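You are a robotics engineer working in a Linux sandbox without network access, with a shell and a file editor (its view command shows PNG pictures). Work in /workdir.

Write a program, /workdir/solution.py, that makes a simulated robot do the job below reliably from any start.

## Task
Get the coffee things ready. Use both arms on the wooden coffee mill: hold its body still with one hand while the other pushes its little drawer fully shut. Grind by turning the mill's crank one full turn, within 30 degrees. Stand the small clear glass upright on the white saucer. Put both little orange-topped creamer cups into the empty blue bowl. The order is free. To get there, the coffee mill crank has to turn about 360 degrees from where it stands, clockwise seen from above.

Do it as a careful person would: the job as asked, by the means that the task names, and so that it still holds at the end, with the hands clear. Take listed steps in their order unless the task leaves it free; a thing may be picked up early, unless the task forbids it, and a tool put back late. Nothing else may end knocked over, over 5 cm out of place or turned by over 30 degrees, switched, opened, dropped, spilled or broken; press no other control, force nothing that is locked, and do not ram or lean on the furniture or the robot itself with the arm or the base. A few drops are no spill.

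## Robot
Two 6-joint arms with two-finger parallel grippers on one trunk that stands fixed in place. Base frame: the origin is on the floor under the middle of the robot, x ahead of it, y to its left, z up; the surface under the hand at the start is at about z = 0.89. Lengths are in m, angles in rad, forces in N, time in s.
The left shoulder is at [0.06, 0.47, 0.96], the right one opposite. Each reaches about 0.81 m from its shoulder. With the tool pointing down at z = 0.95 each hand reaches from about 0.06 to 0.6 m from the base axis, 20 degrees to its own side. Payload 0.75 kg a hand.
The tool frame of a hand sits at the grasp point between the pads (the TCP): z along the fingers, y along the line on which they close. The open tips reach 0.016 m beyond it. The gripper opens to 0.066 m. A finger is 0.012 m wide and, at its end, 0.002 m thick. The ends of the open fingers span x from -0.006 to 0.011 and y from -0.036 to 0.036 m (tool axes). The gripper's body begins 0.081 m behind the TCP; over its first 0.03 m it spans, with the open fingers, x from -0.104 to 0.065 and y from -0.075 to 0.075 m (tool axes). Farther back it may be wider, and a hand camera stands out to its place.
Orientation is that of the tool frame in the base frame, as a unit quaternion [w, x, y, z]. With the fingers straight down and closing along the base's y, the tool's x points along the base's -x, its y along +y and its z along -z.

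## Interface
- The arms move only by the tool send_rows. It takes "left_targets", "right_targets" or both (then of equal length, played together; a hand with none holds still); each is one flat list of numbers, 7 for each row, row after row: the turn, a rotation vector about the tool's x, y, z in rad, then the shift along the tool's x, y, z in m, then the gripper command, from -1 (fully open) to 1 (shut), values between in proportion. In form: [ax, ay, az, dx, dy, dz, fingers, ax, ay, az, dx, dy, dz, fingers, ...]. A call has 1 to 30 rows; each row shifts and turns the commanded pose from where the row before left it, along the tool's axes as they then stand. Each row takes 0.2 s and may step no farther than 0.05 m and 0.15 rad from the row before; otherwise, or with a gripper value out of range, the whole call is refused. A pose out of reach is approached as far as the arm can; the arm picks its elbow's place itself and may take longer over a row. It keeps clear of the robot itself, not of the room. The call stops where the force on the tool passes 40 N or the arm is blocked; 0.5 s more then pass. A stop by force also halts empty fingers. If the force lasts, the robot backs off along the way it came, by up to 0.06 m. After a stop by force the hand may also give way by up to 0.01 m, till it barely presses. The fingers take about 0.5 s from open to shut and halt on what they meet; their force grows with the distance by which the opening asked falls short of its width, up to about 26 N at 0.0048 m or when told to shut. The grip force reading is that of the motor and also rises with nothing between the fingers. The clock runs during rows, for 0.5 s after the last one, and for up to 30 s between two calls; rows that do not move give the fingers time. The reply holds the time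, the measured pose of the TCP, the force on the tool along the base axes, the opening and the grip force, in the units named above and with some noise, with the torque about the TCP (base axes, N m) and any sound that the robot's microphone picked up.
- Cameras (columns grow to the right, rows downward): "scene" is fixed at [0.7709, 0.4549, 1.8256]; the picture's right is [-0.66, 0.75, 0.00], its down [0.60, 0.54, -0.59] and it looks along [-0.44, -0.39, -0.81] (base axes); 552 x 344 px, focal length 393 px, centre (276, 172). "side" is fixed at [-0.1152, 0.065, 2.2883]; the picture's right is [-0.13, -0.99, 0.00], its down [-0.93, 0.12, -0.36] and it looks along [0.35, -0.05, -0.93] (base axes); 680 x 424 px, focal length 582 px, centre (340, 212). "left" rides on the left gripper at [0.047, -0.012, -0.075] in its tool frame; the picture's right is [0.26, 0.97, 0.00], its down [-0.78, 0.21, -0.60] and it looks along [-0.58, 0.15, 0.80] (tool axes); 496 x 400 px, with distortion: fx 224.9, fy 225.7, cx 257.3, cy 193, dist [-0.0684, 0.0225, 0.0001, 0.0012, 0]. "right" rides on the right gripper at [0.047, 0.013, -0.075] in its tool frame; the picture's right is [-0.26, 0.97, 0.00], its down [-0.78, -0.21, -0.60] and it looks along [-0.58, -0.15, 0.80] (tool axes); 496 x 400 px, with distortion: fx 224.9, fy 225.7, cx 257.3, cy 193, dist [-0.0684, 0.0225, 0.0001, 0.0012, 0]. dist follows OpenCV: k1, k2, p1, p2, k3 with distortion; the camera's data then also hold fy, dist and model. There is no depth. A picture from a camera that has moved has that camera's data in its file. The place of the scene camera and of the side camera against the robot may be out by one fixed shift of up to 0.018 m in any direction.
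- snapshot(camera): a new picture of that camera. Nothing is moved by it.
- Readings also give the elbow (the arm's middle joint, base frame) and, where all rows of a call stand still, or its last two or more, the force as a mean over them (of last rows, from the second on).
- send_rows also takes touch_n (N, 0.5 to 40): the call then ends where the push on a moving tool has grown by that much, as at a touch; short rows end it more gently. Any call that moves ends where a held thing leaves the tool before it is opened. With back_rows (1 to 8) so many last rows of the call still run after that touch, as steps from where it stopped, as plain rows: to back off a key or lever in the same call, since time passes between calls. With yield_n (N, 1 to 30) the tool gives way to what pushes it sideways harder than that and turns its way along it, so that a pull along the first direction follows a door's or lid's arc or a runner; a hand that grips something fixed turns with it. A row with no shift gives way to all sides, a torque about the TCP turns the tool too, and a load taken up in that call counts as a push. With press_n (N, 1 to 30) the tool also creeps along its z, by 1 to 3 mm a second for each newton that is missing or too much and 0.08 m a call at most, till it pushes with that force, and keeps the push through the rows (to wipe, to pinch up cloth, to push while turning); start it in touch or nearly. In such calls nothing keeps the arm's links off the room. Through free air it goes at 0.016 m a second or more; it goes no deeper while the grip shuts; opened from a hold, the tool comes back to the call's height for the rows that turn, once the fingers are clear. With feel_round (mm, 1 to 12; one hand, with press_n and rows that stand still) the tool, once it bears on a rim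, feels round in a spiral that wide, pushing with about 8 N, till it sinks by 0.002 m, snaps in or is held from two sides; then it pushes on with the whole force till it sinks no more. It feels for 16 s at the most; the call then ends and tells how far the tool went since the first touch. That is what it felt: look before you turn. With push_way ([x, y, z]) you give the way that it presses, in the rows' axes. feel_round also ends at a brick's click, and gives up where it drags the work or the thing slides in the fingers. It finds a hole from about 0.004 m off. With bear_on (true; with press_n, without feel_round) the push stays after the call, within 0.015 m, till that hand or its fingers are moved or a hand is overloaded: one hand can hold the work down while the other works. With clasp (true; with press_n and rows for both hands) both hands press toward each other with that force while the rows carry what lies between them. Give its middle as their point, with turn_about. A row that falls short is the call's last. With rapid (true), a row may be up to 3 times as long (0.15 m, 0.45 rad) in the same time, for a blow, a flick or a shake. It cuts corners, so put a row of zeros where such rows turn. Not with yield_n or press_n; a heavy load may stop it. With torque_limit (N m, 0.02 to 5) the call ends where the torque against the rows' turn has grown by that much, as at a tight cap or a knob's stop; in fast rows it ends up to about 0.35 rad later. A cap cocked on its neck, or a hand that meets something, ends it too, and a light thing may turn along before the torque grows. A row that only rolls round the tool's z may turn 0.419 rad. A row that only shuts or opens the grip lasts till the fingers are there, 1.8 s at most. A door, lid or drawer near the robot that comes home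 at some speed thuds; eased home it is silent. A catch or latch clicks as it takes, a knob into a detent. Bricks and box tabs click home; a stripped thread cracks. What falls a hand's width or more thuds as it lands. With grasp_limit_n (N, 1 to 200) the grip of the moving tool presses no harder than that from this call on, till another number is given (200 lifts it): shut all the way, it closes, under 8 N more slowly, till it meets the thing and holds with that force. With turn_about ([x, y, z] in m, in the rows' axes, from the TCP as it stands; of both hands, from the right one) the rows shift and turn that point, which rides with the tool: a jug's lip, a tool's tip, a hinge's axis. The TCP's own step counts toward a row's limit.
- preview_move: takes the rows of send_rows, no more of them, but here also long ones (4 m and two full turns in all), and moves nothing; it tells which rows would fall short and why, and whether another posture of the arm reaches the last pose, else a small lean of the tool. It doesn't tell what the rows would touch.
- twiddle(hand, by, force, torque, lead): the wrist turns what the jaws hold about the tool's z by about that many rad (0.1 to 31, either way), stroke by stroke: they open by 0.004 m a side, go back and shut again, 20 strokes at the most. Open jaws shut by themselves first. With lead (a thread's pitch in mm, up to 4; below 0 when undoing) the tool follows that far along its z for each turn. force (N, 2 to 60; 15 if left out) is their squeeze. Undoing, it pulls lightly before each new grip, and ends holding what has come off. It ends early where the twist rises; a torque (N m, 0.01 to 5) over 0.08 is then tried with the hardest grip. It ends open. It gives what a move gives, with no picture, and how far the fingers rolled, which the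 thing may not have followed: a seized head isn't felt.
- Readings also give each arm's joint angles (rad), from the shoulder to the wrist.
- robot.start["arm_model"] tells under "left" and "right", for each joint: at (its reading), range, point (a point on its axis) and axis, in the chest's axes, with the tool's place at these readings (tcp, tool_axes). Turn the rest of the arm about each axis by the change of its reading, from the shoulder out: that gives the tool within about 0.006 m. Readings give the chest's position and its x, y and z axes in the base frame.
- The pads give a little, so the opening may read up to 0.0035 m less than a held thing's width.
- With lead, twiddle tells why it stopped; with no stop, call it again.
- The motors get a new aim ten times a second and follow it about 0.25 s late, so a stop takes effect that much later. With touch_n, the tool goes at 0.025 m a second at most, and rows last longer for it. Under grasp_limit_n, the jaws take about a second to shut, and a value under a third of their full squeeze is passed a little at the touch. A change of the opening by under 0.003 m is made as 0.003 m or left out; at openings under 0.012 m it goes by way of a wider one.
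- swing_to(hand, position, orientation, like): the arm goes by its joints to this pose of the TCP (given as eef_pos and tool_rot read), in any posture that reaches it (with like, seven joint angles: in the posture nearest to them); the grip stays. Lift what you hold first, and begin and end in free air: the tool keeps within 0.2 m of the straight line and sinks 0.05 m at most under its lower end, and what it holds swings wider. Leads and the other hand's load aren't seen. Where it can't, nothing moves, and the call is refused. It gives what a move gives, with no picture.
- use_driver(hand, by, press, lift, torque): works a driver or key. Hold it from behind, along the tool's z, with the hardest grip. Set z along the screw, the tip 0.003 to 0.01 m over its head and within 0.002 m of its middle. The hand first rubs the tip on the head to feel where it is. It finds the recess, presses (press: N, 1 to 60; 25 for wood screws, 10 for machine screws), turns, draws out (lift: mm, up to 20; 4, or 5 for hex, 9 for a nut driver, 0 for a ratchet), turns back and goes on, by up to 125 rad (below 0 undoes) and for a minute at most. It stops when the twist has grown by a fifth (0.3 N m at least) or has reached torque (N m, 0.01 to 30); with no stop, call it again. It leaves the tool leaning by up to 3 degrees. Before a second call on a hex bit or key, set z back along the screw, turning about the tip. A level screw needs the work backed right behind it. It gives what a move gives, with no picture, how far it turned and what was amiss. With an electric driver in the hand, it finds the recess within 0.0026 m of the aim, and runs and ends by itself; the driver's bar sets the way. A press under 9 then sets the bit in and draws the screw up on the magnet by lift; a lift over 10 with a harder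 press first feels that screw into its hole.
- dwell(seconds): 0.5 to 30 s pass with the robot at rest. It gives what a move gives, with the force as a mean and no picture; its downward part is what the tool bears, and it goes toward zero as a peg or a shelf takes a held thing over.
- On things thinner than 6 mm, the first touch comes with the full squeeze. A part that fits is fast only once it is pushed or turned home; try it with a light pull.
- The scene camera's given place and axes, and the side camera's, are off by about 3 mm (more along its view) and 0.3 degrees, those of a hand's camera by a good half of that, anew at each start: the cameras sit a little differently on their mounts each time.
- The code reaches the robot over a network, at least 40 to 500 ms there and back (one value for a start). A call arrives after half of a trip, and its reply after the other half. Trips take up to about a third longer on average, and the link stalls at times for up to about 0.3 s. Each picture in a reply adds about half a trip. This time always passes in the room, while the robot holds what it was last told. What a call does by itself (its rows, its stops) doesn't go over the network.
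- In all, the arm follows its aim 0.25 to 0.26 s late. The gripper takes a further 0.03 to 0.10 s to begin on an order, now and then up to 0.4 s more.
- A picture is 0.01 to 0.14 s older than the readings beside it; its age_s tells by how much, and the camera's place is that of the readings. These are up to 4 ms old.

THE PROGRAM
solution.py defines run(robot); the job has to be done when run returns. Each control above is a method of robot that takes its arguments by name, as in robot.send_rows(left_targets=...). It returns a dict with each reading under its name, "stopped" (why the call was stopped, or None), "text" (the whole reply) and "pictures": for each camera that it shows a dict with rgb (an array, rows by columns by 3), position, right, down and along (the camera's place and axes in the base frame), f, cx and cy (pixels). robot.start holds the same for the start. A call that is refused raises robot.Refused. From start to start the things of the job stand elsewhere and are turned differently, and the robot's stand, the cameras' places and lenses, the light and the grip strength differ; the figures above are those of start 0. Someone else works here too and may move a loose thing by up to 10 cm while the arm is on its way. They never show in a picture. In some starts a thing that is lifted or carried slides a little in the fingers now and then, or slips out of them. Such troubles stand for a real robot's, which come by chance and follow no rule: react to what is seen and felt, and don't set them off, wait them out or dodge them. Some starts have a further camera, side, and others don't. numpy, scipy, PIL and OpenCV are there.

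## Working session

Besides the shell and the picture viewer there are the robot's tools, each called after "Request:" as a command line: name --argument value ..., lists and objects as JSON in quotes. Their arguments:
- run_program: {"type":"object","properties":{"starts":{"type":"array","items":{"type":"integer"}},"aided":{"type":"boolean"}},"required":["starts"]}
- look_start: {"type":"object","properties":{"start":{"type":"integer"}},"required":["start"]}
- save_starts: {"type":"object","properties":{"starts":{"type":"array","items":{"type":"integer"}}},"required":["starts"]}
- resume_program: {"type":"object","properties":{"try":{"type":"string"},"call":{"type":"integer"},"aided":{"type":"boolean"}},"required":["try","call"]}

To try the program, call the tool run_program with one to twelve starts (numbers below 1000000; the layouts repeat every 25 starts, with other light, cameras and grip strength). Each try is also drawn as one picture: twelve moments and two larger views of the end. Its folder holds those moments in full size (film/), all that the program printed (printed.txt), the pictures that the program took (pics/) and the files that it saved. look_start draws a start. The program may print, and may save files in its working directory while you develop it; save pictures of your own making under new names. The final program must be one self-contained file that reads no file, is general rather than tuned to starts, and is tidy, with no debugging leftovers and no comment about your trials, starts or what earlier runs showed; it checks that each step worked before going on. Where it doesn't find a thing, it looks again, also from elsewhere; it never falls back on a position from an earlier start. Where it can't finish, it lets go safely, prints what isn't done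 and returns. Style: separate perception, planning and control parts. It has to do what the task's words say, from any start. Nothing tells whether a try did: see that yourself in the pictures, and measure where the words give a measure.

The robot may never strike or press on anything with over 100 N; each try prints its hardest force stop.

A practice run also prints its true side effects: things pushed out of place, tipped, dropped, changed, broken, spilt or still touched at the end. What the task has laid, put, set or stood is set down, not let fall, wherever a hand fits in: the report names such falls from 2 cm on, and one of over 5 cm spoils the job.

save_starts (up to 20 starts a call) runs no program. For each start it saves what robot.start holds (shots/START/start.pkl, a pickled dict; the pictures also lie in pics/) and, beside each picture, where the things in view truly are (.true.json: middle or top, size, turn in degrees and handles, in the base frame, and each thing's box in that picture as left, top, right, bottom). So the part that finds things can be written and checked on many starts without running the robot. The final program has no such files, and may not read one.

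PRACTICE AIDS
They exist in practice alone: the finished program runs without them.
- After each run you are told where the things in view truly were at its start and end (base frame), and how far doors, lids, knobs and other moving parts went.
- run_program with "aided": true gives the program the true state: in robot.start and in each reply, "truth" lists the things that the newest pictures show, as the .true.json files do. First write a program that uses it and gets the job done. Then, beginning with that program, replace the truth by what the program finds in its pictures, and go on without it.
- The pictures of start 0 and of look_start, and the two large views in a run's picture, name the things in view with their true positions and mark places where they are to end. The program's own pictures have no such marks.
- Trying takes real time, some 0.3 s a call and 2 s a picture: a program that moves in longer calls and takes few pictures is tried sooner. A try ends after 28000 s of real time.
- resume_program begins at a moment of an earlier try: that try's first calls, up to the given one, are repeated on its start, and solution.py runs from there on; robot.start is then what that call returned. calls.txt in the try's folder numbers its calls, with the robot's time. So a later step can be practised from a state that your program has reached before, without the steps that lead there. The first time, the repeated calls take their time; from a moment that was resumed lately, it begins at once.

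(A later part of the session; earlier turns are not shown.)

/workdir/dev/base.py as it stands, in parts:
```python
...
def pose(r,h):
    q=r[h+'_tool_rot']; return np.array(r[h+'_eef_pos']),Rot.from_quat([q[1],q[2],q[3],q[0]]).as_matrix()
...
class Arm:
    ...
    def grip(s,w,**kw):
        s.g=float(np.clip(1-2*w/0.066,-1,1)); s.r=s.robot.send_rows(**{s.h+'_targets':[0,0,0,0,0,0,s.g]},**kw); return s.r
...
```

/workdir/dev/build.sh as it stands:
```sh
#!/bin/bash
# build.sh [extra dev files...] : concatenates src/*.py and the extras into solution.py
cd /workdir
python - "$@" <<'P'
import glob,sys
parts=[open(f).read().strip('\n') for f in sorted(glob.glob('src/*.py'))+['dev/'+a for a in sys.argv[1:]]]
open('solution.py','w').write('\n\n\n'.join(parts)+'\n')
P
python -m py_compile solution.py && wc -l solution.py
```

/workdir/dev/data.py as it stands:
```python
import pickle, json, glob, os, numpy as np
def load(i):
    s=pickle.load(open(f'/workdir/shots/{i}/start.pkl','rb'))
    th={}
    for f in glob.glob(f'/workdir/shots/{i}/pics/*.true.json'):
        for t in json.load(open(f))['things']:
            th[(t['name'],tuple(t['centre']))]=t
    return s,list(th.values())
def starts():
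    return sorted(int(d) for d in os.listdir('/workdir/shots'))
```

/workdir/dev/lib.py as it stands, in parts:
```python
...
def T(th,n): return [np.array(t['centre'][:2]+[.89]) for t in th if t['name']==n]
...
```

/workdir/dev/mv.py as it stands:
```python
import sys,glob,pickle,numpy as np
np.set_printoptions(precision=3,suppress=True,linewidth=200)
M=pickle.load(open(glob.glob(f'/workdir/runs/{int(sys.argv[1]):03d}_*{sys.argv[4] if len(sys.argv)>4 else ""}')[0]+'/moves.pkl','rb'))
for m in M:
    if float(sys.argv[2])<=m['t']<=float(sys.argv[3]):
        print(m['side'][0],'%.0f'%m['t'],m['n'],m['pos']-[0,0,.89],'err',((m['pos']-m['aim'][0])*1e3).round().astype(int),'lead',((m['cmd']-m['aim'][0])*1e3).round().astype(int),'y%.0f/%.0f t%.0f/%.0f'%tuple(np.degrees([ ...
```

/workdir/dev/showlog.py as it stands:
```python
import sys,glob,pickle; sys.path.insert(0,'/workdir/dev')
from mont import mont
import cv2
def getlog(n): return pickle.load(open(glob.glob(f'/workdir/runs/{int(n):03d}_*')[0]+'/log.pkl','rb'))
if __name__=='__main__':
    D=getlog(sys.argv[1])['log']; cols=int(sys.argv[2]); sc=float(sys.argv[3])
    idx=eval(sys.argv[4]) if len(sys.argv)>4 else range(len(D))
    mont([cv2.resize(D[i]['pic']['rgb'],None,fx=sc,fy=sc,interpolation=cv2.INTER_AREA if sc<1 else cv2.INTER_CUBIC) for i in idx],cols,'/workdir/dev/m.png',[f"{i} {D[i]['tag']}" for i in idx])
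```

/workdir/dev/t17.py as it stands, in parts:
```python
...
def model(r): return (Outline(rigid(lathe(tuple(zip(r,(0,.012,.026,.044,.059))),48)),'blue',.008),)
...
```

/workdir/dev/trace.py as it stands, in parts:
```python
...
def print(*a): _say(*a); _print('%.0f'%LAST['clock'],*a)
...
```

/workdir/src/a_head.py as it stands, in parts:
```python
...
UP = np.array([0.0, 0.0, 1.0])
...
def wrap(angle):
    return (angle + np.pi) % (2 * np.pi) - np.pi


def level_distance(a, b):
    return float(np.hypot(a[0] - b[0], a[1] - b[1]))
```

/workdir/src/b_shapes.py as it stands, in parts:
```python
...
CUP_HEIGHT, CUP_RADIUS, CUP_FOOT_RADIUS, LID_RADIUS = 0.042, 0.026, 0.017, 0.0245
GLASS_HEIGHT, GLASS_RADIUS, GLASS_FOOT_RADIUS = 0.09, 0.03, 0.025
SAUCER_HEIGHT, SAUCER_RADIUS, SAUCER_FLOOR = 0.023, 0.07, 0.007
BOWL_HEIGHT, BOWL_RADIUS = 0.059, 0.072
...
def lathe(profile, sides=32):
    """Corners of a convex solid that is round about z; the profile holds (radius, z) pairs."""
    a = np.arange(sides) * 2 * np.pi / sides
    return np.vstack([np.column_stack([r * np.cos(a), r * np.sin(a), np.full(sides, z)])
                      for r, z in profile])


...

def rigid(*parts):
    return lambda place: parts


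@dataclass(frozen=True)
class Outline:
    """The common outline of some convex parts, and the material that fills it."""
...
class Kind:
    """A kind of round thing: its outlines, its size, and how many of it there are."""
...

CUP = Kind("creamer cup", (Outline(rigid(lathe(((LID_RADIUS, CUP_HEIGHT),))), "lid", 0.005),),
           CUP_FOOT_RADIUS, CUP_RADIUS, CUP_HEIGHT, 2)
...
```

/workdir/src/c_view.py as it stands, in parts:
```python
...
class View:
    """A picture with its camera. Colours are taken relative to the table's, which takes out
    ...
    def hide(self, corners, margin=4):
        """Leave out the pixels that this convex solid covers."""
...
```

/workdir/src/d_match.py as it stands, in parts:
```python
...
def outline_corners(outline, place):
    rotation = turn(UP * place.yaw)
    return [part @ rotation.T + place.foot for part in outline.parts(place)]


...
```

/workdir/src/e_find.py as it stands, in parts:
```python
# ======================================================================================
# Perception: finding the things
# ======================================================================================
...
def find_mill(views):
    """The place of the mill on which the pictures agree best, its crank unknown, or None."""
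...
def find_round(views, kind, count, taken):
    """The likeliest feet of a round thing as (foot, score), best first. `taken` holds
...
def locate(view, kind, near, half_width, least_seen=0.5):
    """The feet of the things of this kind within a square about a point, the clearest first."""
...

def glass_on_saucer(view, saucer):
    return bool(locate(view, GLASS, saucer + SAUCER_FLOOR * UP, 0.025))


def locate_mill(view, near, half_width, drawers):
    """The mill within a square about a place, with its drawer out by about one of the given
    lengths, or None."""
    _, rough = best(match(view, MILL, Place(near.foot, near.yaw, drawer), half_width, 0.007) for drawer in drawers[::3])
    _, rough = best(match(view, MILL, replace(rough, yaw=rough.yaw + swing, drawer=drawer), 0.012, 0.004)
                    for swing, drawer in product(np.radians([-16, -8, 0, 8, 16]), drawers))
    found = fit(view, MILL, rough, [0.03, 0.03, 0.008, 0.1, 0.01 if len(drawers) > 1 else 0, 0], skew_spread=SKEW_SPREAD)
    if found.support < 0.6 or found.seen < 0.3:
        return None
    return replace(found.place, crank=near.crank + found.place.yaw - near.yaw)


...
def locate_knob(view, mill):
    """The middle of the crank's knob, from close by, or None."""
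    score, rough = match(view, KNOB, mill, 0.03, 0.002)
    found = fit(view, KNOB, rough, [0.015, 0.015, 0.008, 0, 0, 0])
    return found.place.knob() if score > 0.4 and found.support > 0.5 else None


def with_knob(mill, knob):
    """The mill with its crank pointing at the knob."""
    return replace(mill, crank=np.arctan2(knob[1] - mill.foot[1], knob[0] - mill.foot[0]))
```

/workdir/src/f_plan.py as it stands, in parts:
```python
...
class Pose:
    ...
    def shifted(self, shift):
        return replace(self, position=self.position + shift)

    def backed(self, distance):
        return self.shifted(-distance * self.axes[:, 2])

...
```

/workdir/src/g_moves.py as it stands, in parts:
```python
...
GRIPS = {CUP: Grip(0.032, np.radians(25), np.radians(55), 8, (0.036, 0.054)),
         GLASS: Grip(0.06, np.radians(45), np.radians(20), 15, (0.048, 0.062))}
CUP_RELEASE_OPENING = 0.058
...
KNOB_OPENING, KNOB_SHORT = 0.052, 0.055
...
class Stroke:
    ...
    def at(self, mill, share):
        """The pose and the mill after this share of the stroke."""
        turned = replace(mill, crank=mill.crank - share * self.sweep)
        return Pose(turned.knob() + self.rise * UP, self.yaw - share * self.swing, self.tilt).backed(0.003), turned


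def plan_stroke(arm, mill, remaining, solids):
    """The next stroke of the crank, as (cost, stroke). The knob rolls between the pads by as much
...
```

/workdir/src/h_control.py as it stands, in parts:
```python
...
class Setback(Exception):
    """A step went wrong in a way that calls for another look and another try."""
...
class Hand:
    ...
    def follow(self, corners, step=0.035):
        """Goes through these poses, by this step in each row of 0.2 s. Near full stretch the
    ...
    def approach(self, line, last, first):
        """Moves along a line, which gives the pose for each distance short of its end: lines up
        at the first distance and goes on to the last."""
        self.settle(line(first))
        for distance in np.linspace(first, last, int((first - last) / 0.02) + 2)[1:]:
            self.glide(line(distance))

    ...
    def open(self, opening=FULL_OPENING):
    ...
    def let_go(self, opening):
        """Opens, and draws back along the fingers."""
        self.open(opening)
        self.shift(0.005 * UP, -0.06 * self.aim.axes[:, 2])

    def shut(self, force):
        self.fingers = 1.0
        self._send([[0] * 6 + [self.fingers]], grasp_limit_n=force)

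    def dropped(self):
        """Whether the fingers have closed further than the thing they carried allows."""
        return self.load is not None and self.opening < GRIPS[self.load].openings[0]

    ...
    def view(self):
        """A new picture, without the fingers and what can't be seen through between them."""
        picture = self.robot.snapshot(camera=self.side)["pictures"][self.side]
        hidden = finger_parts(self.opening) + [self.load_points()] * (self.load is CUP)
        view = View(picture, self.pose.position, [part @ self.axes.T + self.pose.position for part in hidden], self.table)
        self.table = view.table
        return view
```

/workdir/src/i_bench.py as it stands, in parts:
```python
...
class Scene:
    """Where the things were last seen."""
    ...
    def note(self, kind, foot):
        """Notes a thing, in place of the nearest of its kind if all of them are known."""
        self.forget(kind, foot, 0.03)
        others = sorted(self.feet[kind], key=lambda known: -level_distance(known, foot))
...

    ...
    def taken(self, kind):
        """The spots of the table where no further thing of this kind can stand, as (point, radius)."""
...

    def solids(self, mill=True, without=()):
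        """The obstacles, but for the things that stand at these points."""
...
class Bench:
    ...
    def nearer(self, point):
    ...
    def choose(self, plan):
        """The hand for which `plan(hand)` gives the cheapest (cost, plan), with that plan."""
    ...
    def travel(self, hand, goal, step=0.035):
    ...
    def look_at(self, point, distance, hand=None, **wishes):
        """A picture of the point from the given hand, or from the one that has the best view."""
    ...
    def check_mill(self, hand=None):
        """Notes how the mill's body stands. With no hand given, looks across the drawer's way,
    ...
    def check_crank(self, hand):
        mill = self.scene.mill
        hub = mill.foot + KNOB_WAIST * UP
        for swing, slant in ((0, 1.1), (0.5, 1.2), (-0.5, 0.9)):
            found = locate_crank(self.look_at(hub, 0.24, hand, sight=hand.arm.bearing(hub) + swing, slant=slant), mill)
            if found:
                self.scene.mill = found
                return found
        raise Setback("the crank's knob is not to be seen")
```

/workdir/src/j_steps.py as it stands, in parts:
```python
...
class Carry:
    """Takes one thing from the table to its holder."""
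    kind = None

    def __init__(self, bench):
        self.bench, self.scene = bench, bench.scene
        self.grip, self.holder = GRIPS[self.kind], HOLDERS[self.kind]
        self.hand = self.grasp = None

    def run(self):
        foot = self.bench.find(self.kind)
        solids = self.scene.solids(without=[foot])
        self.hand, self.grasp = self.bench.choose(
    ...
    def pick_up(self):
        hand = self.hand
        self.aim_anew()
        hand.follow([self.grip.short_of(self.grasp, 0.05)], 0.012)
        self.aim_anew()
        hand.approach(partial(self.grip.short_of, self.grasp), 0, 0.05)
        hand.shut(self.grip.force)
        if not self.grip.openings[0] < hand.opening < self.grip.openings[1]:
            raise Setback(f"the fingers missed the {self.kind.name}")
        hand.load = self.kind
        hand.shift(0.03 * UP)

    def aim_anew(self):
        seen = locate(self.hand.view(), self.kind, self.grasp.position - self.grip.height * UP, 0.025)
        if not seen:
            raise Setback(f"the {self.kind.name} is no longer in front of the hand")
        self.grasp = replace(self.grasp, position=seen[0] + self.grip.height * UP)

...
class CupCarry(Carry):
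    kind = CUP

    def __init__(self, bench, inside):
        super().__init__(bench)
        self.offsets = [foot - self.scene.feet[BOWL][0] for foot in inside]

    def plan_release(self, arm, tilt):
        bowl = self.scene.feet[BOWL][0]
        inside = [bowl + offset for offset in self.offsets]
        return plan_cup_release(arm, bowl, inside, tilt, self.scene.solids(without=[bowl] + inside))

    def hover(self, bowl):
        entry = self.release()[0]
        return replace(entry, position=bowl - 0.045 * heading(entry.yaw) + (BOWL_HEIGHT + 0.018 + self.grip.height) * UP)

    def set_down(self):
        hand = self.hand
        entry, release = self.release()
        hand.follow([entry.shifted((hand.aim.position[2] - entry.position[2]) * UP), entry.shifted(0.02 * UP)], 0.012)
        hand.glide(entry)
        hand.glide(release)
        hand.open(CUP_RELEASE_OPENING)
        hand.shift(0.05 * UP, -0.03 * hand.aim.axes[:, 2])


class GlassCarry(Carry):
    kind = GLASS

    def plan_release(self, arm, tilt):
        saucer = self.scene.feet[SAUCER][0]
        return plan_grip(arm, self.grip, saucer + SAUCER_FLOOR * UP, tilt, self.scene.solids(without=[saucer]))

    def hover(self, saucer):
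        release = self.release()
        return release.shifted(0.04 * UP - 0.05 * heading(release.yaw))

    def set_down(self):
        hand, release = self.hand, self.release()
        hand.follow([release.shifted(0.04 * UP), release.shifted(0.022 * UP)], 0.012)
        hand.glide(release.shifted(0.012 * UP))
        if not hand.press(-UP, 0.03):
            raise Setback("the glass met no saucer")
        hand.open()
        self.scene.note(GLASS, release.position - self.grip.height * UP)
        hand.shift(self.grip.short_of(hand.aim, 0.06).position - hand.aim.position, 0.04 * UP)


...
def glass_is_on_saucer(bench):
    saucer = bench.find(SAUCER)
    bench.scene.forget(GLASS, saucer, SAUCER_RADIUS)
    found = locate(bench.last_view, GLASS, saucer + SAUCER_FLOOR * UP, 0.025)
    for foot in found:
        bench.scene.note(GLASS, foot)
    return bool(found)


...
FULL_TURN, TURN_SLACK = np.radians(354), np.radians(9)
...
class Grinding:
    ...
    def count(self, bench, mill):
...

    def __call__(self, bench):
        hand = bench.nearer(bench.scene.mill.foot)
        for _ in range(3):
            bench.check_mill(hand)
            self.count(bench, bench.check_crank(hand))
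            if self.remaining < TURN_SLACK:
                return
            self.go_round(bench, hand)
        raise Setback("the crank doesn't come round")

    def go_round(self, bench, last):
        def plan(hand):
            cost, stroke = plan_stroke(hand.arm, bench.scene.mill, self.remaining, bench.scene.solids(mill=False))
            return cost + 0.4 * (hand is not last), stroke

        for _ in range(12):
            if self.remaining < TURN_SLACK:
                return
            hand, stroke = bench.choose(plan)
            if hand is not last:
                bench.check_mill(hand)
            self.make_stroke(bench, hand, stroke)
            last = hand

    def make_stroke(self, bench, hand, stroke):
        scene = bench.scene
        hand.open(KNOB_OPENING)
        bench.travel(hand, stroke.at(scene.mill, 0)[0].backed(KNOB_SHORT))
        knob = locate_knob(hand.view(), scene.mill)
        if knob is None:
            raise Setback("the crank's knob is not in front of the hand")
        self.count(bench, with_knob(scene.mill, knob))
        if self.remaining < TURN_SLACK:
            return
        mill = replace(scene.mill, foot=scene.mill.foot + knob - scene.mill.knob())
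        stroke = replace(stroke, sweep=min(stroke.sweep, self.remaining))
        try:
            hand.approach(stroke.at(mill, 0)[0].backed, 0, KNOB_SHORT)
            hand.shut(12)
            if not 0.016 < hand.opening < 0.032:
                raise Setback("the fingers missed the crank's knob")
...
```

View /workdir/dev/m.png

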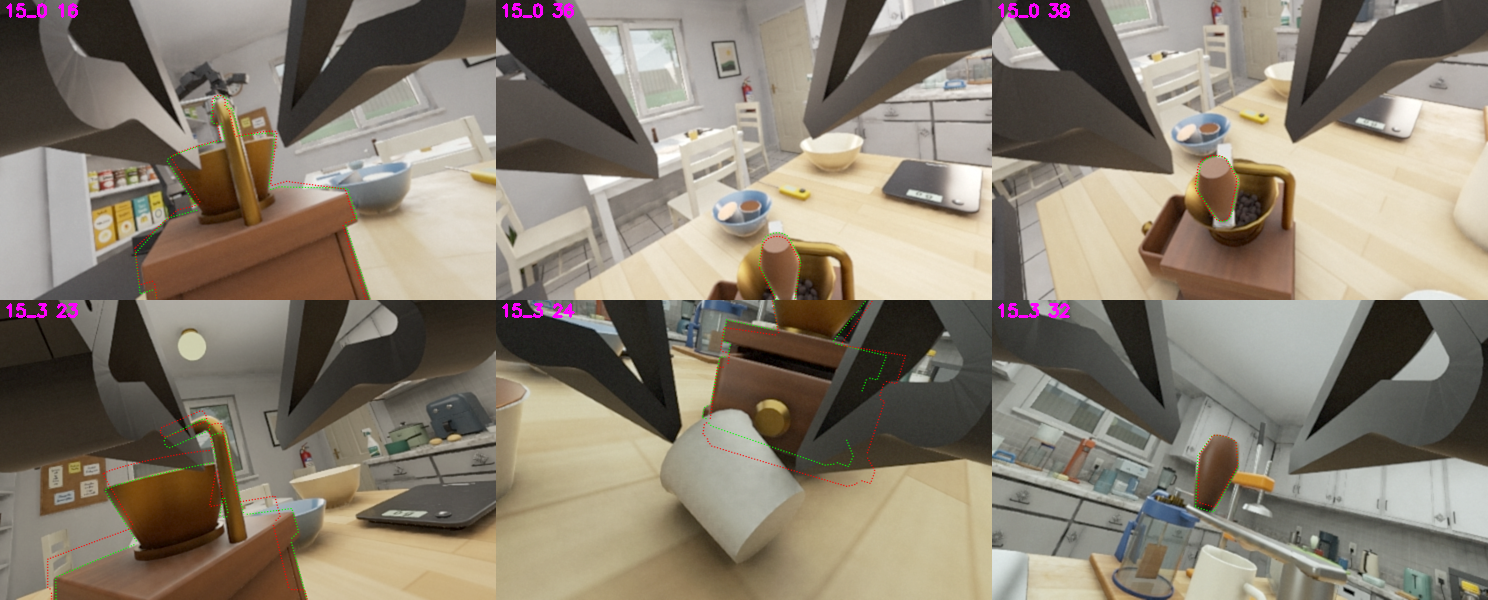

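```bash
cd /workdir && python - <<'E'
import re
def sub(f,a,b,n=1):
    s=open(f).read(); assert s.count(a)>=1,(f,a); open(f,'w').write(s.replace(a,b) if n==0 else s.replace(a,b,n))
f='src/b_shapes.py'
s=open(f).read()
i=s.index('CUP = Kind(')
s=s[:i]+'''def round_outline(material, margin, *profile):
    corners = lathe(profile, 64 if profile[0][0] > 0.05 else 32)
    return Outline(lambda place: [corners], material, margin)


LID = (LID_RADIUS, CUP_HEIGHT)
GLASS_OUTSIDE = ((GLASS_FOOT_RADIUS, 0), (GLASS_RADIUS, GLASS_HEIGHT))
GLASS_INSIDE = ((0.0215, 0.0085), (0.0265, GLASS_HEIGHT))

CUP = Kind("creamer cup", (round_outline("lid", 0.005, LID),), CUP_FOOT_RADIUS, CUP_RADIUS, CUP_HEIGHT, 2)
BOWL = Kind("blue bowl", (round_outline("blue", 0.008, (BOWL_RADIUS, BOWL_HEIGHT)),), 0.03, BOWL_RADIUS, BOWL_HEIGHT)
SAUCER = Kind("saucer", (round_outline("white", 0.008, (SAUCER_RADIUS, SAUCER_HEIGHT)),),
              0.04, SAUCER_RADIUS, SAUCER_HEIGHT)
GLASS = Kind("glass", (round_outline("glass", 0.003, *GLASS_OUTSIDE), round_outline("glass", 0.003, *GLASS_INSIDE),
                       round_outline("glass floor", 0.003, (0.021, 0.0085))),
             GLASS_FOOT_RADIUS, GLASS_RADIUS, GLASS_HEIGHT)
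CUP_FROM_LOW_DOWN = replace(CUP, model=(round_outline("shiny lid", 0.005, LID),))
GLASS_ON_SAUCER = replace(GLASS, model=(round_outline("glass on white", 0.003, *GLASS_OUTSIDE), GLASS.model[0]))
MILL = (Outline(mill_parts, "wood", 0.005),)
KNOB = (Outline(knob_parts, "knob", 0.003),)
'''
s=s.replace('''def rigid(*parts):
    return lambda place: parts


''','')
open(f,'w').write(s)
f='src/e_find.py'
sub(f,'''def glass_on_saucer(view, saucer):
    return bool(locate(view, GLASS, saucer + SAUCER_FLOOR * UP, 0.025))


''','')
sub(f,'if found.support < 0.6 or found.seen < 0.3:','if found.support < 0.5 or found.seen < 0.25:')
sub(f,'if score > 0.4 and found.support > 0.5 else None','if score > 0.25 and found.support > 0.55 else None')
sub('src/g_moves.py','(0.048, 0.062)','(0.044, 0.062)')
sub('src/i_bench.py','self.look_at(hub, 0.24,','self.look_at(hub, 0.27,')
f='src/j_steps.py'
sub(f,'''    kind = None

''','''    kind = close_up = None

''')
sub(f,'''locate(self.hand.view(), self.kind, self.grasp''','''locate(self.hand.view(), self.close_up, self.grasp''')
sub(f,'''    kind = CUP
''','''    kind, close_up = CUP, CUP_FROM_LOW_DOWN
''')
sub(f,'''    kind = GLASS
''','''    kind, close_up = GLASS, GLASS
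''')
sub(f,'''        hand = self.hand
        if hand.load and not hand.dropped():''','''        hand = self.hand
        self.scene.note(self.kind, self.grasp.position - self.grip.height * UP)
        if hand.load and not hand.dropped():''')
sub(f,'''    found = locate(bench.last_view, GLASS, saucer''','''    found = locate(bench.last_view, GLASS_ON_SAUCER, saucer''')
s=open(f).read()
i=s.index('    def __call__(self, bench):'); j=s.index('# ======================================================================================\n# The job as a whole')
s=s[:i]+'''    def __call__(self, bench):
        hand = bench.nearer(bench.scene.mill.foot)
        for slack in (TURN_SLACK, 2 * TURN_SLACK, 2 * TURN_SLACK):
            bench.check_mill(hand)
            self.count(bench, bench.check_crank(hand))
            if self.remaining < slack:
                return
            hand = self.go_round(bench, hand)
        raise Setback("the crank doesn't come round")

    def go_round(self, bench, last):
        """Makes strokes till the turn is full, and gives the hand that made the last one."""
        def plan(hand):
            cost, stroke = plan_stroke(hand.arm, bench.scene.mill, self.remaining, bench.scene.solids(mill=False))
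            return cost + 0.4 * (hand is not last), stroke

        for _ in range(12):
            if self.remaining < TURN_SLACK:
                break
            hand, stroke = bench.choose(plan)
            if hand is not last:
                bench.check_mill(hand)
            self.make_stroke(bench, hand, stroke)
            last = hand
        return last

    def see_knob(self, bench, hand):
        """Counts up to where the knob is now. Gives the mill, shifted to carry it just there."""
        scene = bench.scene
        knob = locate_knob(hand.view(), scene.mill)
        if knob is None:
            raise Setback("the crank's knob is not in front of the hand")
        self.count(bench, with_knob(scene.mill, knob))
        return replace(scene.mill, foot=scene.mill.foot + knob - scene.mill.knob())

    def make_stroke(self, bench, hand, stroke):
        hand.open(KNOB_OPENING)
        bench.travel(hand, stroke.at(bench.scene.mill, 0)[0].backed(KNOB_SHORT))
        mill = self.see_knob(bench, hand)
        if self.remaining < TURN_SLACK:
            return
        stroke = replace(stroke, sweep=min(stroke.sweep, self.remaining))
        try:
            hand.approach(stroke.at(mill, 0)[0].backed, 0, KNOB_SHORT)
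            hand.shut(12)
            if not 0.016 < hand.opening < 0.032:
                raise Setback("the fingers missed the crank's knob")
            lag = hand.aim.position - hand.pose.position
            hand.follow([stroke.at(mill, share)[0].shifted(lag) for share in np.linspace(0, 1, 9)[1:]], 0.012)
            self.count(bench, replace(bench.scene.mill, crank=with_knob(mill, hand.pose.position).crank))
        finally:
            hand.let_go(KNOB_OPENING)
        self.see_knob(bench, hand)


'''+s[j:]
open(f,'w').write(s)
E
cat dev/t11.py
```

```text
from lib import *
t0=time.time(); R={}
for i in starts()[int(sys.argv[1])::2]:
  s,th=load(i); tr=T(th,'hand coffee mill')[0]
  for cams in (('scene',),('scene','side')):
    V=[View(s['pictures'][c]) for c in cams]; m=find_mill(V)
    if m is None or level_distance(m.foot,tr)>.035 or abs(wrap(m.yaw-np.radians(120)))>.05: print(i,cams,'mill',m); continue
    for v in V:
        for p in outline_corners(MILL[0],m): v.hide(p,1)
    taken=[(m.foot,.09)]
    for n,M,k,r in [('cereal bowl',BOWL,1,.09),('saucer',SAUCER,1,.09),('creamer cup',CUP,2,.05),('small glass',GLASS,1,.05)]:
        F=find_round(V,M,k+1,taken); tr_=T(th,n)
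        d=[min(level_distance(f,t) for t in tr_) for f,_ in F]
        taken+=[(f,r) for f,_ in F[:k]]
        R.setdefault((n,len(cams)),[]).append((max(d[:k]),F[k-1][1],F[k][1] if len(F)>k else 0))
        if max(d[:k])>.035 or (len(F)>k and F[k][1]>F[k-1][1]-.08): print(i,len(cams),n,[(f[:2].round(2).tolist(),round(float(s),2),round(x,3)) for (f,s),x in zip(F,d)])
print(time.time()-t0)
for c in R: print(c,np.percentile(R[c],[0,10,50,90,100],axis=0).round(3).T.tolist())
```

```bash
cd /workdir/dev && cat > t11.py <<'E'
from lib import *
t0=time.time(); R={}
NAMES={'creamer cup':'creamer cup','blue bowl':'cereal bowl','saucer':'saucer','glass':'small glass'}
for i in starts()[int(sys.argv[1])::2]:
  s,th=load(i); tr=T(th,'hand coffee mill')[0]
  for cams in (('scene',),('scene','side')):
    V=[View(s['pictures'][c]) for c in cams]; m=find_mill(V)
    if m is None or level_distance(m.foot,tr)>.035 or abs(wrap(m.yaw-np.radians(120)))>.05: print(i,cams,'mill',m); continue
    for v in V:
        for p in outline_corners(MILL[0],m): v.hide(p,1)
    sc=Scene(); sc.mill=m
    for kind,feet in sc.feet.items():
        k=kind.count; n=NAMES[kind.name]
        F=find_round(V,kind,k+1,sc.taken(kind)); tr_=T(th,n)
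        d=[min(level_distance(f,t) for t in tr_) for f,_ in F]
        feet+=[f for f,_ in F[:k]]
        R.setdefault((n,len(cams)),[]).append((max(d[:k]),F[k-1][1],F[k][1] if len(F)>k else 0))
        if max(d[:k])>.035 : print(i,len(cams),n,[(f[:2].round(2).tolist(),round(float(s),2),round(x,3)) for (f,s),x in zip(F,d)])
print(time.time()-t0)
for c in R: print(c,np.percentile(R[c],[0,10,50,90,100],axis=0).round(3).T.tolist())
E
(OMP_NUM_THREADS=1 python t11.py 0 > o0.txt 2>&1 &  OMP_NUM_THREADS=1 python t11.py 1 > o1.txt 2>&1; wait); cat o0.txt o1.txt
```

```text
22 1 creamer cup [([0.59, -0.55], 0.71, 0.964), ([0.4, 0.4], 0.65, 0.015), ([0.3, 0.36], 0.59, 0.016)]
30 1 creamer cup [([0.39, 0.31], 0.68, 0.019), ([0.57, -0.57], 0.59, 0.875), ([0.25, 0.25], 0.5, 0.022)]
52 1 small glass [([0.6, -0.42], 0.44, 0.368), ([0.54, -0.2], 0.36, 0.226)]
167.8982183933258
('cereal bowl', 1) [[0.005, 0.008, 0.013, 0.019, 0.023], [0.825, 0.889, 0.951, 0.993, 1.0], [0.224, 0.24, 0.318, 0.381, 0.438]]
('saucer', 1) [[0.002, 0.009, 0.013, 0.023, 0.03], [0.876, 0.995, 1.0, 1.0, 1.0], [0.359, 0.413, 0.517, 0.588, 0.628]]
('creamer cup', 1) [[0.003, 0.007, 0.014, 0.027, 0.964], [0.592, 0.596, 0.81, 0.915, 0.993], [0.239, 0.296, 0.492, 0.599, 0.755]]
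('small glass', 1) [[0.001, 0.005, 0.014, 0.029, 0.368], [0.439, 0.612, 0.856, 0.944, 0.97], [0.363, 0.392, 0.485, 0.589, 0.683]]
('cereal bowl', 2) [[0.007, 0.009, 0.013, 0.018, 0.02], [0.956, 0.972, 0.987, 0.998, 1.0], [0.222, 0.251, 0.299, 0.356, 0.398]]
('saucer', 2) [[0.006, 0.009, 0.013, 0.018, 0.022], [0.969, 0.99, 1.0, 1.0, 1.0], [0.333, 0.378, 0.433, 0.479, 0.56]]
('creamer cup', 2) [[0.007, 0.009, 0.012, 0.017, 0.02], [0.632, 0.679, 0.874, 0.933, 0.981], [0.267, 0.301, 0.436, 0.548, 0.596]]
('small glass', 2) [[0.004, 0.009, 0.014, 0.02, 0.025], [0.617, 0.678, 0.85, 0.915, 0.948], [0.38, 0.396, 0.455, 0.539, 0.573]]
1 1 creamer cup [([0.28, 0.09], 0.73, 0.012), ([0.68, -0.46], 0.53, 0.683), ([0.67, -0.54], 0.49, 0.743)]
5 1 creamer cup [([0.42, 0.33], 0.83, 0.016), ([0.62, -0.54], 0.74, 0.865), ([0.59, -0.58], 0.73, 0.896)]
11 1 creamer cup [([0.64, 0.33], 0.63, 0.012), ([0.73, -0.44], 0.61, 0.773), ([0.73, -0.54], 0.59, 0.868)]
25 1 saucer [([0.48, -0.26], 1.0, 0.036), ([0.68, -0.46], 0.58, 0.286)]
25 1 small glass [([0.35, -0.41], 0.81, 0.047), ([0.54, -0.6], 0.6, 0.271)]
27 1 small glass [([0.34, -0.13], 0.53, 0.062), ([0.42, 0.48], 0.52, 0.678)]
47 1 creamer cup [([0.41, 0.42], 0.82, 0.003), ([0.58, -0.54], 0.69, 0.953), ([0.3, 0.37], 0.64, 0.006)]
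53 1 creamer cup [([0.52, 0.29], 0.83, 0.022), ([0.59, -0.56], 0.73, 0.806), ([0.45, 0.23], 0.7, 0.02)]
59 1 small glass [([0.36, -0.4], 0.45, 0.179), ([0.46, -0.27], 0.41, 0.014)]
165.7079360485077
('cereal bowl', 1) [[0.002, 0.009, 0.015, 0.021, 0.031], [0.853, 0.877, 0.938, 0.999, 1.0], [0.255, 0.259, 0.313, 0.369, 0.44]]
('saucer', 1) [[0.003, 0.01, 0.017, 0.023, 0.036], [0.861, 0.957, 1.0, 1.0, 1.0], [0.36, 0.413, 0.525, 0.563, 0.648]]
('creamer cup', 1) [[0.004, 0.009, 0.017, 0.776, 0.953], [0.494, 0.571, 0.742, 0.931, 0.98], [0.17, 0.341, 0.492, 0.717, 0.833]]
('small glass', 1) [[0.004, 0.011, 0.018, 0.028, 0.179], [0.434, 0.524, 0.841, 0.958, 0.967], [0.351, 0.428, 0.508, 0.605, 0.695]]
('cereal bowl', 2) [[0.009, 0.011, 0.015, 0.019, 0.021], [0.907, 0.965, 0.984, 1.0, 1.0], [0.224, 0.253, 0.298, 0.325, 0.339]]
('saucer', 2) [[0.007, 0.009, 0.013, 0.018, 0.03], [0.965, 0.989, 1.0, 1.0, 1.0], [0.314, 0.392, 0.437, 0.513, 0.616]]
('creamer cup', 2) [[0.011, 0.012, 0.014, 0.018, 0.028], [0.66, 0.718, 0.86, 0.943, 0.984], [0.236, 0.326, 0.455, 0.63, 0.74]]
('small glass', 2) [[0.003, 0.01, 0.015, 0.02, 0.033], [0.554, 0.71, 0.863, 0.934, 0.944], [0.384, 0.403, 0.458, 0.5, 0.586]]
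```

```bash
cd /workdir && dev/build.sh hook.py trace.py
```

```text
1761 solution.py
```

Request:
run_program --starts '[0,3,6,9]' --aided true

```text
start 0: the program ran to its end; ended at 419 s after 222 calls; force stops 0; side effects: none; picture: runs/016_start0/film.png
truly, at the start (base frame, m): hand coffee mill middle [0.45, -0.005, 0.981], turned -150.0 degrees; coffee mill drawer middle [0.416, 0.054, 0.924], slid to 0.06 (shut 0.0, open 0.08); coffee mill crank middle [0.4, -0.034, 1.103], turned to -0.0 degrees (shut 0.0, open 360.0); small glass middle [0.381, -0.38, 0.935], turned 81.0 degrees; saucer middle [0.502, -0.236, 0.902], turned -28.0 degrees; creamer cup middle [0.408, 0.245, 0.911], turned 146.0 degrees; cereal bowl middle [0.596, 0.251, 0.92], turned -22.0 degrees; creamer cup middle [0.337, 0.357, 0.911], turned -107.0 degrees; basting brush middle [0.565, -0.586, 0.897], turned 90.0 degrees
truly, at the end (base frame, m): hand coffee mill middle [0.452, -0.005, 0.981], turned -150.0 degrees; coffee mill drawer middle [0.448, 0.001, 0.924], slid to 0.0 (shut 0.0, open 0.08); coffee mill crank middle [0.407, -0.041, 1.103], turned to 352.3 degrees (shut 0.0, open 360.0); small glass middle [0.503, -0.236, 0.94], turned 93.0 degrees; saucer middle [0.502, -0.236, 0.902], turned -28.0 degrees; creamer cup middle [0.57, 0.262, 0.927], turned 165.0 degrees; cereal bowl middle [0.595, 0.251, 0.92], turned -24.0 degrees; creamer cup middle [0.611, 0.244, 0.918], turned -107.0 degrees; basting brush middle [0.565, -0.586, 0.897], turned 90.0 degrees
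truly, parts that move: coffee mill drawer slides from 0 (shut) to 80 (open) mm: 60 at the start, -0 to 60 on the way, 0 at the end; coffee mill crank turns from 0 (shut) to 360 (open) degrees: -0 at the start, -0.9 to 352.3 on the way, 352.3 at the end; thermometer button slides from 0 (shut) to 4 (open) mm: -0 at the start, -0 to -0 on the way, -0 at the end; kitchen scale tare button slides from 0 (shut) to 2 (open) mm: -0 at the start, -0 to -0 on the way, -0 at the end

start 3: the program ran to its end; ended at 514 s after 303 calls; force stops 0; side effects: none; picture: runs/016_start3/film.png
truly, at the start (base frame, m): hand coffee mill middle [0.556, 0.05, 0.981], turned -150.0 degrees; coffee mill drawer middle [0.522, 0.109, 0.924], slid to 0.06 (shut 0.0, open 0.08); coffee mill crank middle [0.506, 0.021, 1.103], turned to -0.0 degrees (shut 0.0, open 360.0); small glass middle [0.345, -0.152, 0.935], turned 170.0 degrees; saucer middle [0.56, -0.215, 0.902], turned -162.0 degrees; creamer cup middle [0.536, 0.297, 0.911], turned 1.0 degrees; cereal bowl middle [0.757, 0.234, 0.92], turned 171.0 degrees; creamer cup middle [0.464, 0.237, 0.911], turned 168.0 degrees; basting brush middle [0.565, -0.436, 0.897], turned 90.0 degrees; oil dish middle [0.565, -0.61, 0.908], turned 90.0 degrees
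truly, at the end (base frame, m): hand coffee mill middle [0.554, 0.048, 0.981], turned -151.0 degrees; coffee mill drawer middle [0.521, 0.108, 0.924], slid to 0.06 (shut 0.0, open 0.08); coffee mill crank middle [0.519, 0.003, 1.103], turned to 336.4 degrees (shut 0.0, open 360.0); small glass middle [0.56, -0.217, 0.94], turned 145.0 degrees; saucer middle [0.56, -0.215, 0.902], turned -162.0 degrees; creamer cup middle [0.761, 0.234, 0.959], turned -7.0 degrees; cereal bowl middle [0.758, 0.234, 0.92], turned 170.0 degrees; creamer cup middle [0.773, 0.229, 0.917], turned 145.0 degrees; basting brush middle [0.565, -0.436, 0.897], turned 90.0 degrees; oil dish middle [0.565, -0.61, 0.908], turned 90.0 degrees
truly, parts that move: coffee mill drawer slides from 0 (shut) to 80 (open) mm: 60 at the start, 60 to 60 on the way, 60 at the end; coffee mill crank turns from 0 (shut) to 360 (open) degrees: -0 at the start, -1.8 to 336.4 on the way, 336.4 at the end; thermometer button slides from 0 (shut) to 4 (open) mm: -0 at the start, -0 to -0 on the way, -0 at the end; kitchen scale tare button slides from 0 (shut) to 2 (open) mm: -0 at the start, -0 to -0 on the way, -0 at the end; churn paddle turns from 0 (shut) to 360 (open) degrees: -0 at the start, -0 to -0 on the way, -0 at the end; butter churn lid turns from 0 (shut) to 100 (open) degrees: -0 at the start, -0 to -0 on the way, -0 at the end; butter churn crank turns from 0 (shut) to 360 (open) degrees: -0 at the start, -0 to -0 on the way, -0 at the end; citrus press ram slides from 0 (shut) to 60 (open) mm: 0 at the start, 0 to 0 on the way, 0 at the end
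79 Setback: a creamer cup has not stayed in the bowl
95 Setback: neither hand has the reach and the room
108 Setback: neither hand has the reach and the room
108 Not done: the creamer cups are not in the bowl
122 Setback: the coffee mill is no longer in front of the hand
145 Setback: the coffee mill is no longer in front of the hand
168 Setback: the coffee mill is no longer in front of the hand
168 Not done: the mill's drawer is not shut
387 Setback: the glass doesn't stand on the saucer
447 Setback: the glass is not to be seen
511 Setback: the glass is not to be seen
511 Not done: the glass is not on the saucer

start 6: the program ran to its end; ended at 356 s after 224 calls; force stops 0; side effects: none; picture: runs/016_start6/film.png
truly, at the start (base frame, m): hand coffee mill middle [0.5, 0.037, 0.981], turned -150.0 degrees; coffee mill drawer middle [0.466, 0.096, 0.924], slid to 0.06 (shut 0.0, open 0.08); coffee mill crank middle [0.45, 0.008, 1.103], turned to -0.0 degrees (shut 0.0, open 360.0); small glass middle [0.487, -0.301, 0.935], turned 180.0 degrees; saucer middle [0.564, -0.186, 0.902], turned 92.0 degrees; creamer cup middle [0.568, 0.369, 0.911], turned 152.0 degrees; cereal bowl middle [0.741, 0.218, 0.92], turned 130.0 degrees; creamer cup middle [0.421, 0.419, 0.911], turned 60.0 degrees; coffee mill hopper middle [0.5, 0.037, 1.011], turned 90.0 degrees; oil dish middle [0.615, -0.56, 0.908], turned 90.0 degrees; basting brush middle [0.615, -0.386, 0.897], turned 90.0 degrees
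truly, at the end (base frame, m): hand coffee mill middle [0.5, 0.037, 0.981], turned -150.0 degrees; coffee mill drawer middle [0.466, 0.096, 0.924], slid to 0.06 (shut 0.0, open 0.08); coffee mill crank middle [0.454, 0.003, 1.103], turned to 353.3 degrees (shut 0.0, open 360.0); small glass middle [0.564, -0.188, 0.94], turned -173.0 degrees; saucer middle [0.564, -0.186, 0.902], turned 92.0 degrees; creamer cup middle [0.75, 0.218, 0.959], turned 174.0 degrees; cereal bowl middle [0.743, 0.217, 0.92], turned 130.0 degrees; creamer cup middle [0.752, 0.219, 0.917], turned 35.0 degrees; oil dish middle [0.615, -0.56, 0.908], turned 90.0 degrees; basting brush middle [0.615, -0.386, 0.897], turned 90.0 degrees
truly, parts that move: coffee mill drawer slides from 0 (shut) to 80 (open) mm: 60 at the start, 60 to 60 on the way, 60 at the end; coffee mill crank turns from 0 (shut) to 360 (open) degrees: -0 at the start, -0 to 353.3 on the way, 353.3 at the end; thermometer button slides from 0 (shut) to 4 (open) mm: -0 at the start, -0 to -0 on the way, -0 at the end; kitchen scale tare button slides from 0 (shut) to 2 (open) mm: -0 at the start, -0 to -0 on the way, -0 at the end
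72    !! stopped 43 stopped in row 8 (left hand): the held thing left the tool; the commanded pose is now the measured one
82 Setback: a creamer cup has not stayed in the bowl
98 Setback: neither hand has the reach and the room
111 Setback: neither hand has the reach and the room
111 Not done: the creamer cups are not in the bowl
124 Setback: the coffee mill is no longer in front of the hand
138 Setback: the coffee mill is no longer in front of the hand
152 Setback: the coffee mill is no longer in front of the hand
152 Not done: the mill's drawer is not shut

start 9: the program ran to its end; ended at 476 s after 286 calls; force stops 0; side effects: none; picture: runs/016_start9/film.png
truly, at the start (base frame, m): hand coffee mill middle [0.582, -0.1, 0.981], turned -150.0 degrees; coffee mill drawer middle [0.548, -0.041, 0.924], slid to 0.06 (shut 0.0, open 0.08); coffee mill crank middle [0.532, -0.129, 1.103], turned to -0.0 degrees (shut 0.0, open 360.0); small glass middle [0.461, -0.257, 0.935], turned -9.0 degrees; saucer middle [0.64, -0.386, 0.902], turned 85.0 degrees; creamer cup middle [0.643, 0.271, 0.911], turned -86.0 degrees; cereal bowl middle [0.689, 0.128, 0.92], turned -129.0 degrees; creamer cup middle [0.462, 0.076, 0.911], turned -154.0 degrees; basting brush middle [0.615, -0.586, 0.897], turned 90.0 degrees
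truly, at the end (base frame, m): hand coffee mill middle [0.582, -0.101, 0.981], turned -150.0 degrees; coffee mill drawer middle [0.578, -0.094, 0.924], slid to 0.0 (shut 0.0, open 0.08); coffee mill crank middle [0.538, -0.137, 1.103], turned to 351.3 degrees (shut 0.0, open 360.0); small glass middle [0.639, -0.386, 0.94], turned -27.0 degrees; saucer middle [0.64, -0.386, 0.902], turned 85.0 degrees; creamer cup middle [0.693, 0.125, 0.959], turned -101.0 degrees; cereal bowl middle [0.689, 0.128, 0.92], turned -129.0 degrees; creamer cup middle [0.697, 0.12, 0.917], turned -132.0 degrees; basting brush middle [0.615, -0.586, 0.897], turned 90.0 degrees
truly, parts that move: coffee mill drawer slides from 0 (shut) to 80 (open) mm: 60 at the start, -0 to 60 on the way, 0 at the end; coffee mill crank turns from 0 (shut) to 360 (open) degrees: -0 at the start, -0 to 351.3 on the way, 351.3 at the end; thermometer button slides from 0 (shut) to 4 (open) mm: -0 at the start, -0 to -0 on the way, -0 at the end; kitchen scale tare button slides from 0 (shut) to 2 (open) mm: -0 at the start, -0 to -0 on the way, -0 at the end; citrus press ram slides from 0 (shut) to 60 (open) mm: 0 at the start, 0 to 0 on the way, 0 at the end; butter churn crank turns from 0 (shut) to 360 (open) degrees: -0 at the start, -0 to -0 on the way, -0 at the end; churn paddle turns from 0 (shut) to 360 (open) degrees: -0 at the start, -0 to -0 on the way, -0 at the end
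77 Setback: a creamer cup has not stayed in the bowl
94 Setback: neither hand has the reach and the room
109 Setback: neither hand has the reach and the room
109 Not done: the creamer cups are not in the bowl
362 Setback: the glass doesn't stand on the saucer
412 Setback: the glass is not to be seen
473 Setback: the glass is not to be seen
473 Not done: the glass is not on the saucer
```

```bash
cd /workdir; cat runs/016_start3/trace.txt | head -60; cd dev; python mv.py 16 22 80 start3
```

```text
   8 #2 blue bowl [[-3, -5, 4]]
   8 #2 inbowl 0
  11 #3 creamer cup [[-3, -6, 3], [0, -10, 2]]
  16 #4 creamer cup [[-10, -12, -1]]
  18 #5 creamer cup [[-10, -11, -1]]
  25 #5 shut left 0.047 tilt 45 z 32
  31 #6 blue bowl [[-5, -1, 6]]
  38 #6     ["left hand out of reach, approached as far as the arm can: row 1 (row 1: the arm can't take that pose from this posture; short by 0.0 m and 0.07 rad)"]
  44 #7 blue bowl [[-3, -5, 3]]
  44 #7 inbowl 0
  47 #8 creamer cup [[-1, -6, 3]]
  51 #9 creamer cup [[-8, -10, 3]]
  52 #10 creamer cup [[-8, -10, 3]]
  61 #10 shut left 0.047 tilt 45 z 35
  66 #11 blue bowl [[-5, -1, 6]]
  79 #12 blue bowl [[-3, -5, 4]]
  79 #12 inbowl 0
  79 #12 Setback: a creamer cup has not stayed in the bowl
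  87 #15 blue bowl [[-3, -5, 3]]
  87 #15 inbowl 0
  93 #16 creamer cup [[-160, -733, 13], [-78, -644, 0]]
  95 #17 creamer cup [[-138, -668, 18], [-142, -722, 20]]
  95 #17 Setback: neither hand has the reach and the room
 102 #18 blue bowl [[-2, -5, 3]]
 102 #18 inbowl 0
 108 #19 creamer cup [[-135, -717, 21], [-131, -662, 19]]
 108 #19 Setback: neither hand has the reach and the room
 108 #19 Not done: the creamer cups are not in the bowl
 112 #20 mill ([2, 7, 5], 'yaw 119 dr 59.2/60.0')
 116 #21 mill ([2, 5, 1], 'yaw 118 dr 59.2/60.0')
 118 #22 crank 359/-0
 122 #23 mill None
 122 #23 Setback: the coffee mill is no longer in front of the hand
 129 #24 mill ([-4, -21, 2], 'yaw 117 dr 59.6/60.0')
 139 #25 mill ([5, 4, 2], 'yaw 118 dr 59.6/60.0')
 141 #26 crank 0/-0
 145 #27 mill None
 145 #27 Setback: the coffee mill is no longer in front of the hand
 152 #28 mill ([-4, -20, 2], 'yaw 117 dr 59.4/60.0')
 162 #29 mill ([5, 5, 2], 'yaw 118 dr 59.4/60.0')
 164 #30 crank 360/-0
 168 #31 mill None
 168 #31 Setback: the coffee mill is no longer in front of the hand
 168 #31 Not done: the mill's drawer is not shut
 175 #32 mill ([-5, -11, 5], 'yaw 117 dr 59.4/60.0')
 177 #33 crank 358/-0
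 181 #34 knob ([-2, 0, -3], 'cr 359/-0')
 191 #34 shut left 0.0238 tilt 60 z 235
 200 #35 knob ([0, -4, -2], 'cr 60/54')
 203 #36 knob ([-9, -9, -1], 'cr 51/54')
 211 #36 shut left 0.0244 tilt 50 z 235
 220 #37 knob ([-3, 6, 2], 'cr 108/106')
 224 #38 knob ([-7, -2, -7], 'cr 103/106')
 232 #38 shut left 0.023 tilt 65 z 229
 241 #39 knob ([1, 14, 3], 'cr 155/161')
 244 #40 knob ([-1, -5, -6], 'cr 157/161')
 252 #40 shut left 0.0252 tilt 70 z 230
 260 #41 knob ([-1, -4, 5], 'cr 204/216')
 264 #42 knob ([2, 6, -4], 'cr 200/216')
 274 #42 shut left 0.0235 tilt 80 z 233
l 22 3 [0.454 0.225 0.032] err [-1  0  0] lead [ 2 -2  1] y-1/-1 t45/45 s0.366 F14 w0.066 
l 25 1 [0.455 0.225 0.032] err [1 0 1] lead [ 2 -2  1] y-1/-1 t45/45 s0.367 F10 w0.047 
l 26 3 [0.455 0.225 0.059] err [ 0 -1 -4] lead [ 2 -2 15] y-1/-1 t45/45 s0.375 F10 w0.047 
l 31 18 [0.711 0.243 0.114] err [-1 -1  1] lead [1 0 6] y-19/-19 t60/60 s0.536 F25 w0.047 
l 34 8 [0.752 0.232 0.074] err [-1  0 -1] lead [-1  0 -1] y-19/-19 t59/60 s0.570 F9 w0.047 
l 35 3 [0.755 0.234 0.066] err [ 1  1 10] lead [-1  0 -1] y-19/-19 t61/60 s0.568 F14 w0.047 
l 36 2 [0.756 0.234 0.066] err [ 4  2 22] lead [-1  0 -1] y-19/-19 t62/60 s0.566 F25 w0.047 
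l 38 1 [0.757 0.233 0.068] err [ 4  1 24] lead [-1  0 -1] y-20/-19 t62/60 s0.566 F10 w0.058 left hand out of reach, approached as far as the arm can: row 1 (row 1: the arm can't take that pose from this posture; short by 0.0 m and 0.07 rad)
l 41 8 [0.724 0.241 0.1  ] err [ -7   0 -32] lead [-4  1 25] y-20/-20 t63/62 s0.539 F29 w0.058 
l 42 4 [0.649 0.248 0.114] err [ -7   1 -30] lead [-1  0 29] y-28/-29 t41/40 s0.536 F9 w0.058 
l 43 1 [0.652 0.245 0.167] err [-4 -2 23] lead [-1  0 29] y-29/-29 t42/40 s0.557 F22 w0.058 
l 44 1 [0.652 0.246 0.172] err [-4 -2 29] lead [-1  0 29] y-29/-29 t42/40 s0.560 F26 w0.066 
l 47 6 [0.479 0.291 0.16 ] err [ 1 -1  1] lead [-4  1 10] y-41/-41 t20/20 s0.480 F19 w0.066 
l 51 7 [0.484 0.298 0.106] err [-1  2  1] lead [-2  1 -5] y-6/-6 t44/45 s0.372 F6 w0.066 
l 52 3 [0.498 0.289 0.079] err [-2  0  3] lead [ 2 -1  2] y-6/-6 t44/45 s0.374 F13 w0.066 
l 54 1 [0.501 0.289 0.076] err [-1 -1  3] lead [ 2 -1  1] y-6/-6 t45/45 s0.374 F10 w0.066 
l 55 3 [0.509 0.289 0.061] err [-1  0  2] lead [ 2 -1  2] y-6/-6 t44/45 s0.376 F15 w0.066 
l 57 3 [0.52  0.287 0.05 ] err [ 1 -1  4] lead [ 2 -1  2] y-6/-6 t45/45 s0.381 F7 w0.066 
l 58 3 [0.526 0.288 0.034] err [-2 -1  3] lead [ 2 -1  2] y-6/-6 t45/45 s0.382 F14 w0.066 
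l 61 1 [0.528 0.288 0.035] err [ 1 -1  5] lead [ 2 -1  2] y-6/-6 t45/45 s0.382 F11 w0.047 
l 62 3 [0.528 0.287 0.064] err [ 0  0 -2] lead [ 2 -1 17] y-6/-6 t45/45 s0.393 F10 w0.047 
l 66 14 [0.711 0.242 0.115] err [-2 -2  3] lead [1 0 6] y-19/-19 t60/60 s0.537 F26 w0.046 
l 69 8 [0.754 0.23  0.085] err [ 0 -3 10] lead [-1  0 -1] y-19/-19 t61/60 s0.572 F17 w0.046 
l 71 4 [0.757 0.231 0.072] err [ 2 -3 28] lead [-1  0 -1] y-20/-19 t63/60 s0.567 F20 w0.041 
l 72 1 [0.755 0.233 0.073] err [ 2 -3 30] lead [ 0  0 28] y-19/-19 t63/60 s0.565 F29 w0.041 
l 73 1 [0.755 0.236 0.071] err [ 2  1 28] lead [ 0  0 28] y-19/-19 t62/60 s0.564 F20 w0.058 
l 76 10 [0.73  0.242 0.132] err [ 0 -3 -4] lead [-4  1 25] y-19/-19 t59/60 s0.561 F32 w0.058 
l 78 4 [0.657 0.247 0.144] err [1 0 1] lead [-2  1 29] y-29/-29 t40/40 s0.560 F9 w0.058 
l 79 1 [0.657 0.246 0.146] err [ 0 -1  2] lead [-2  1 29] y-29/-29 t40/40 s0.561 F8 w0.066 
```

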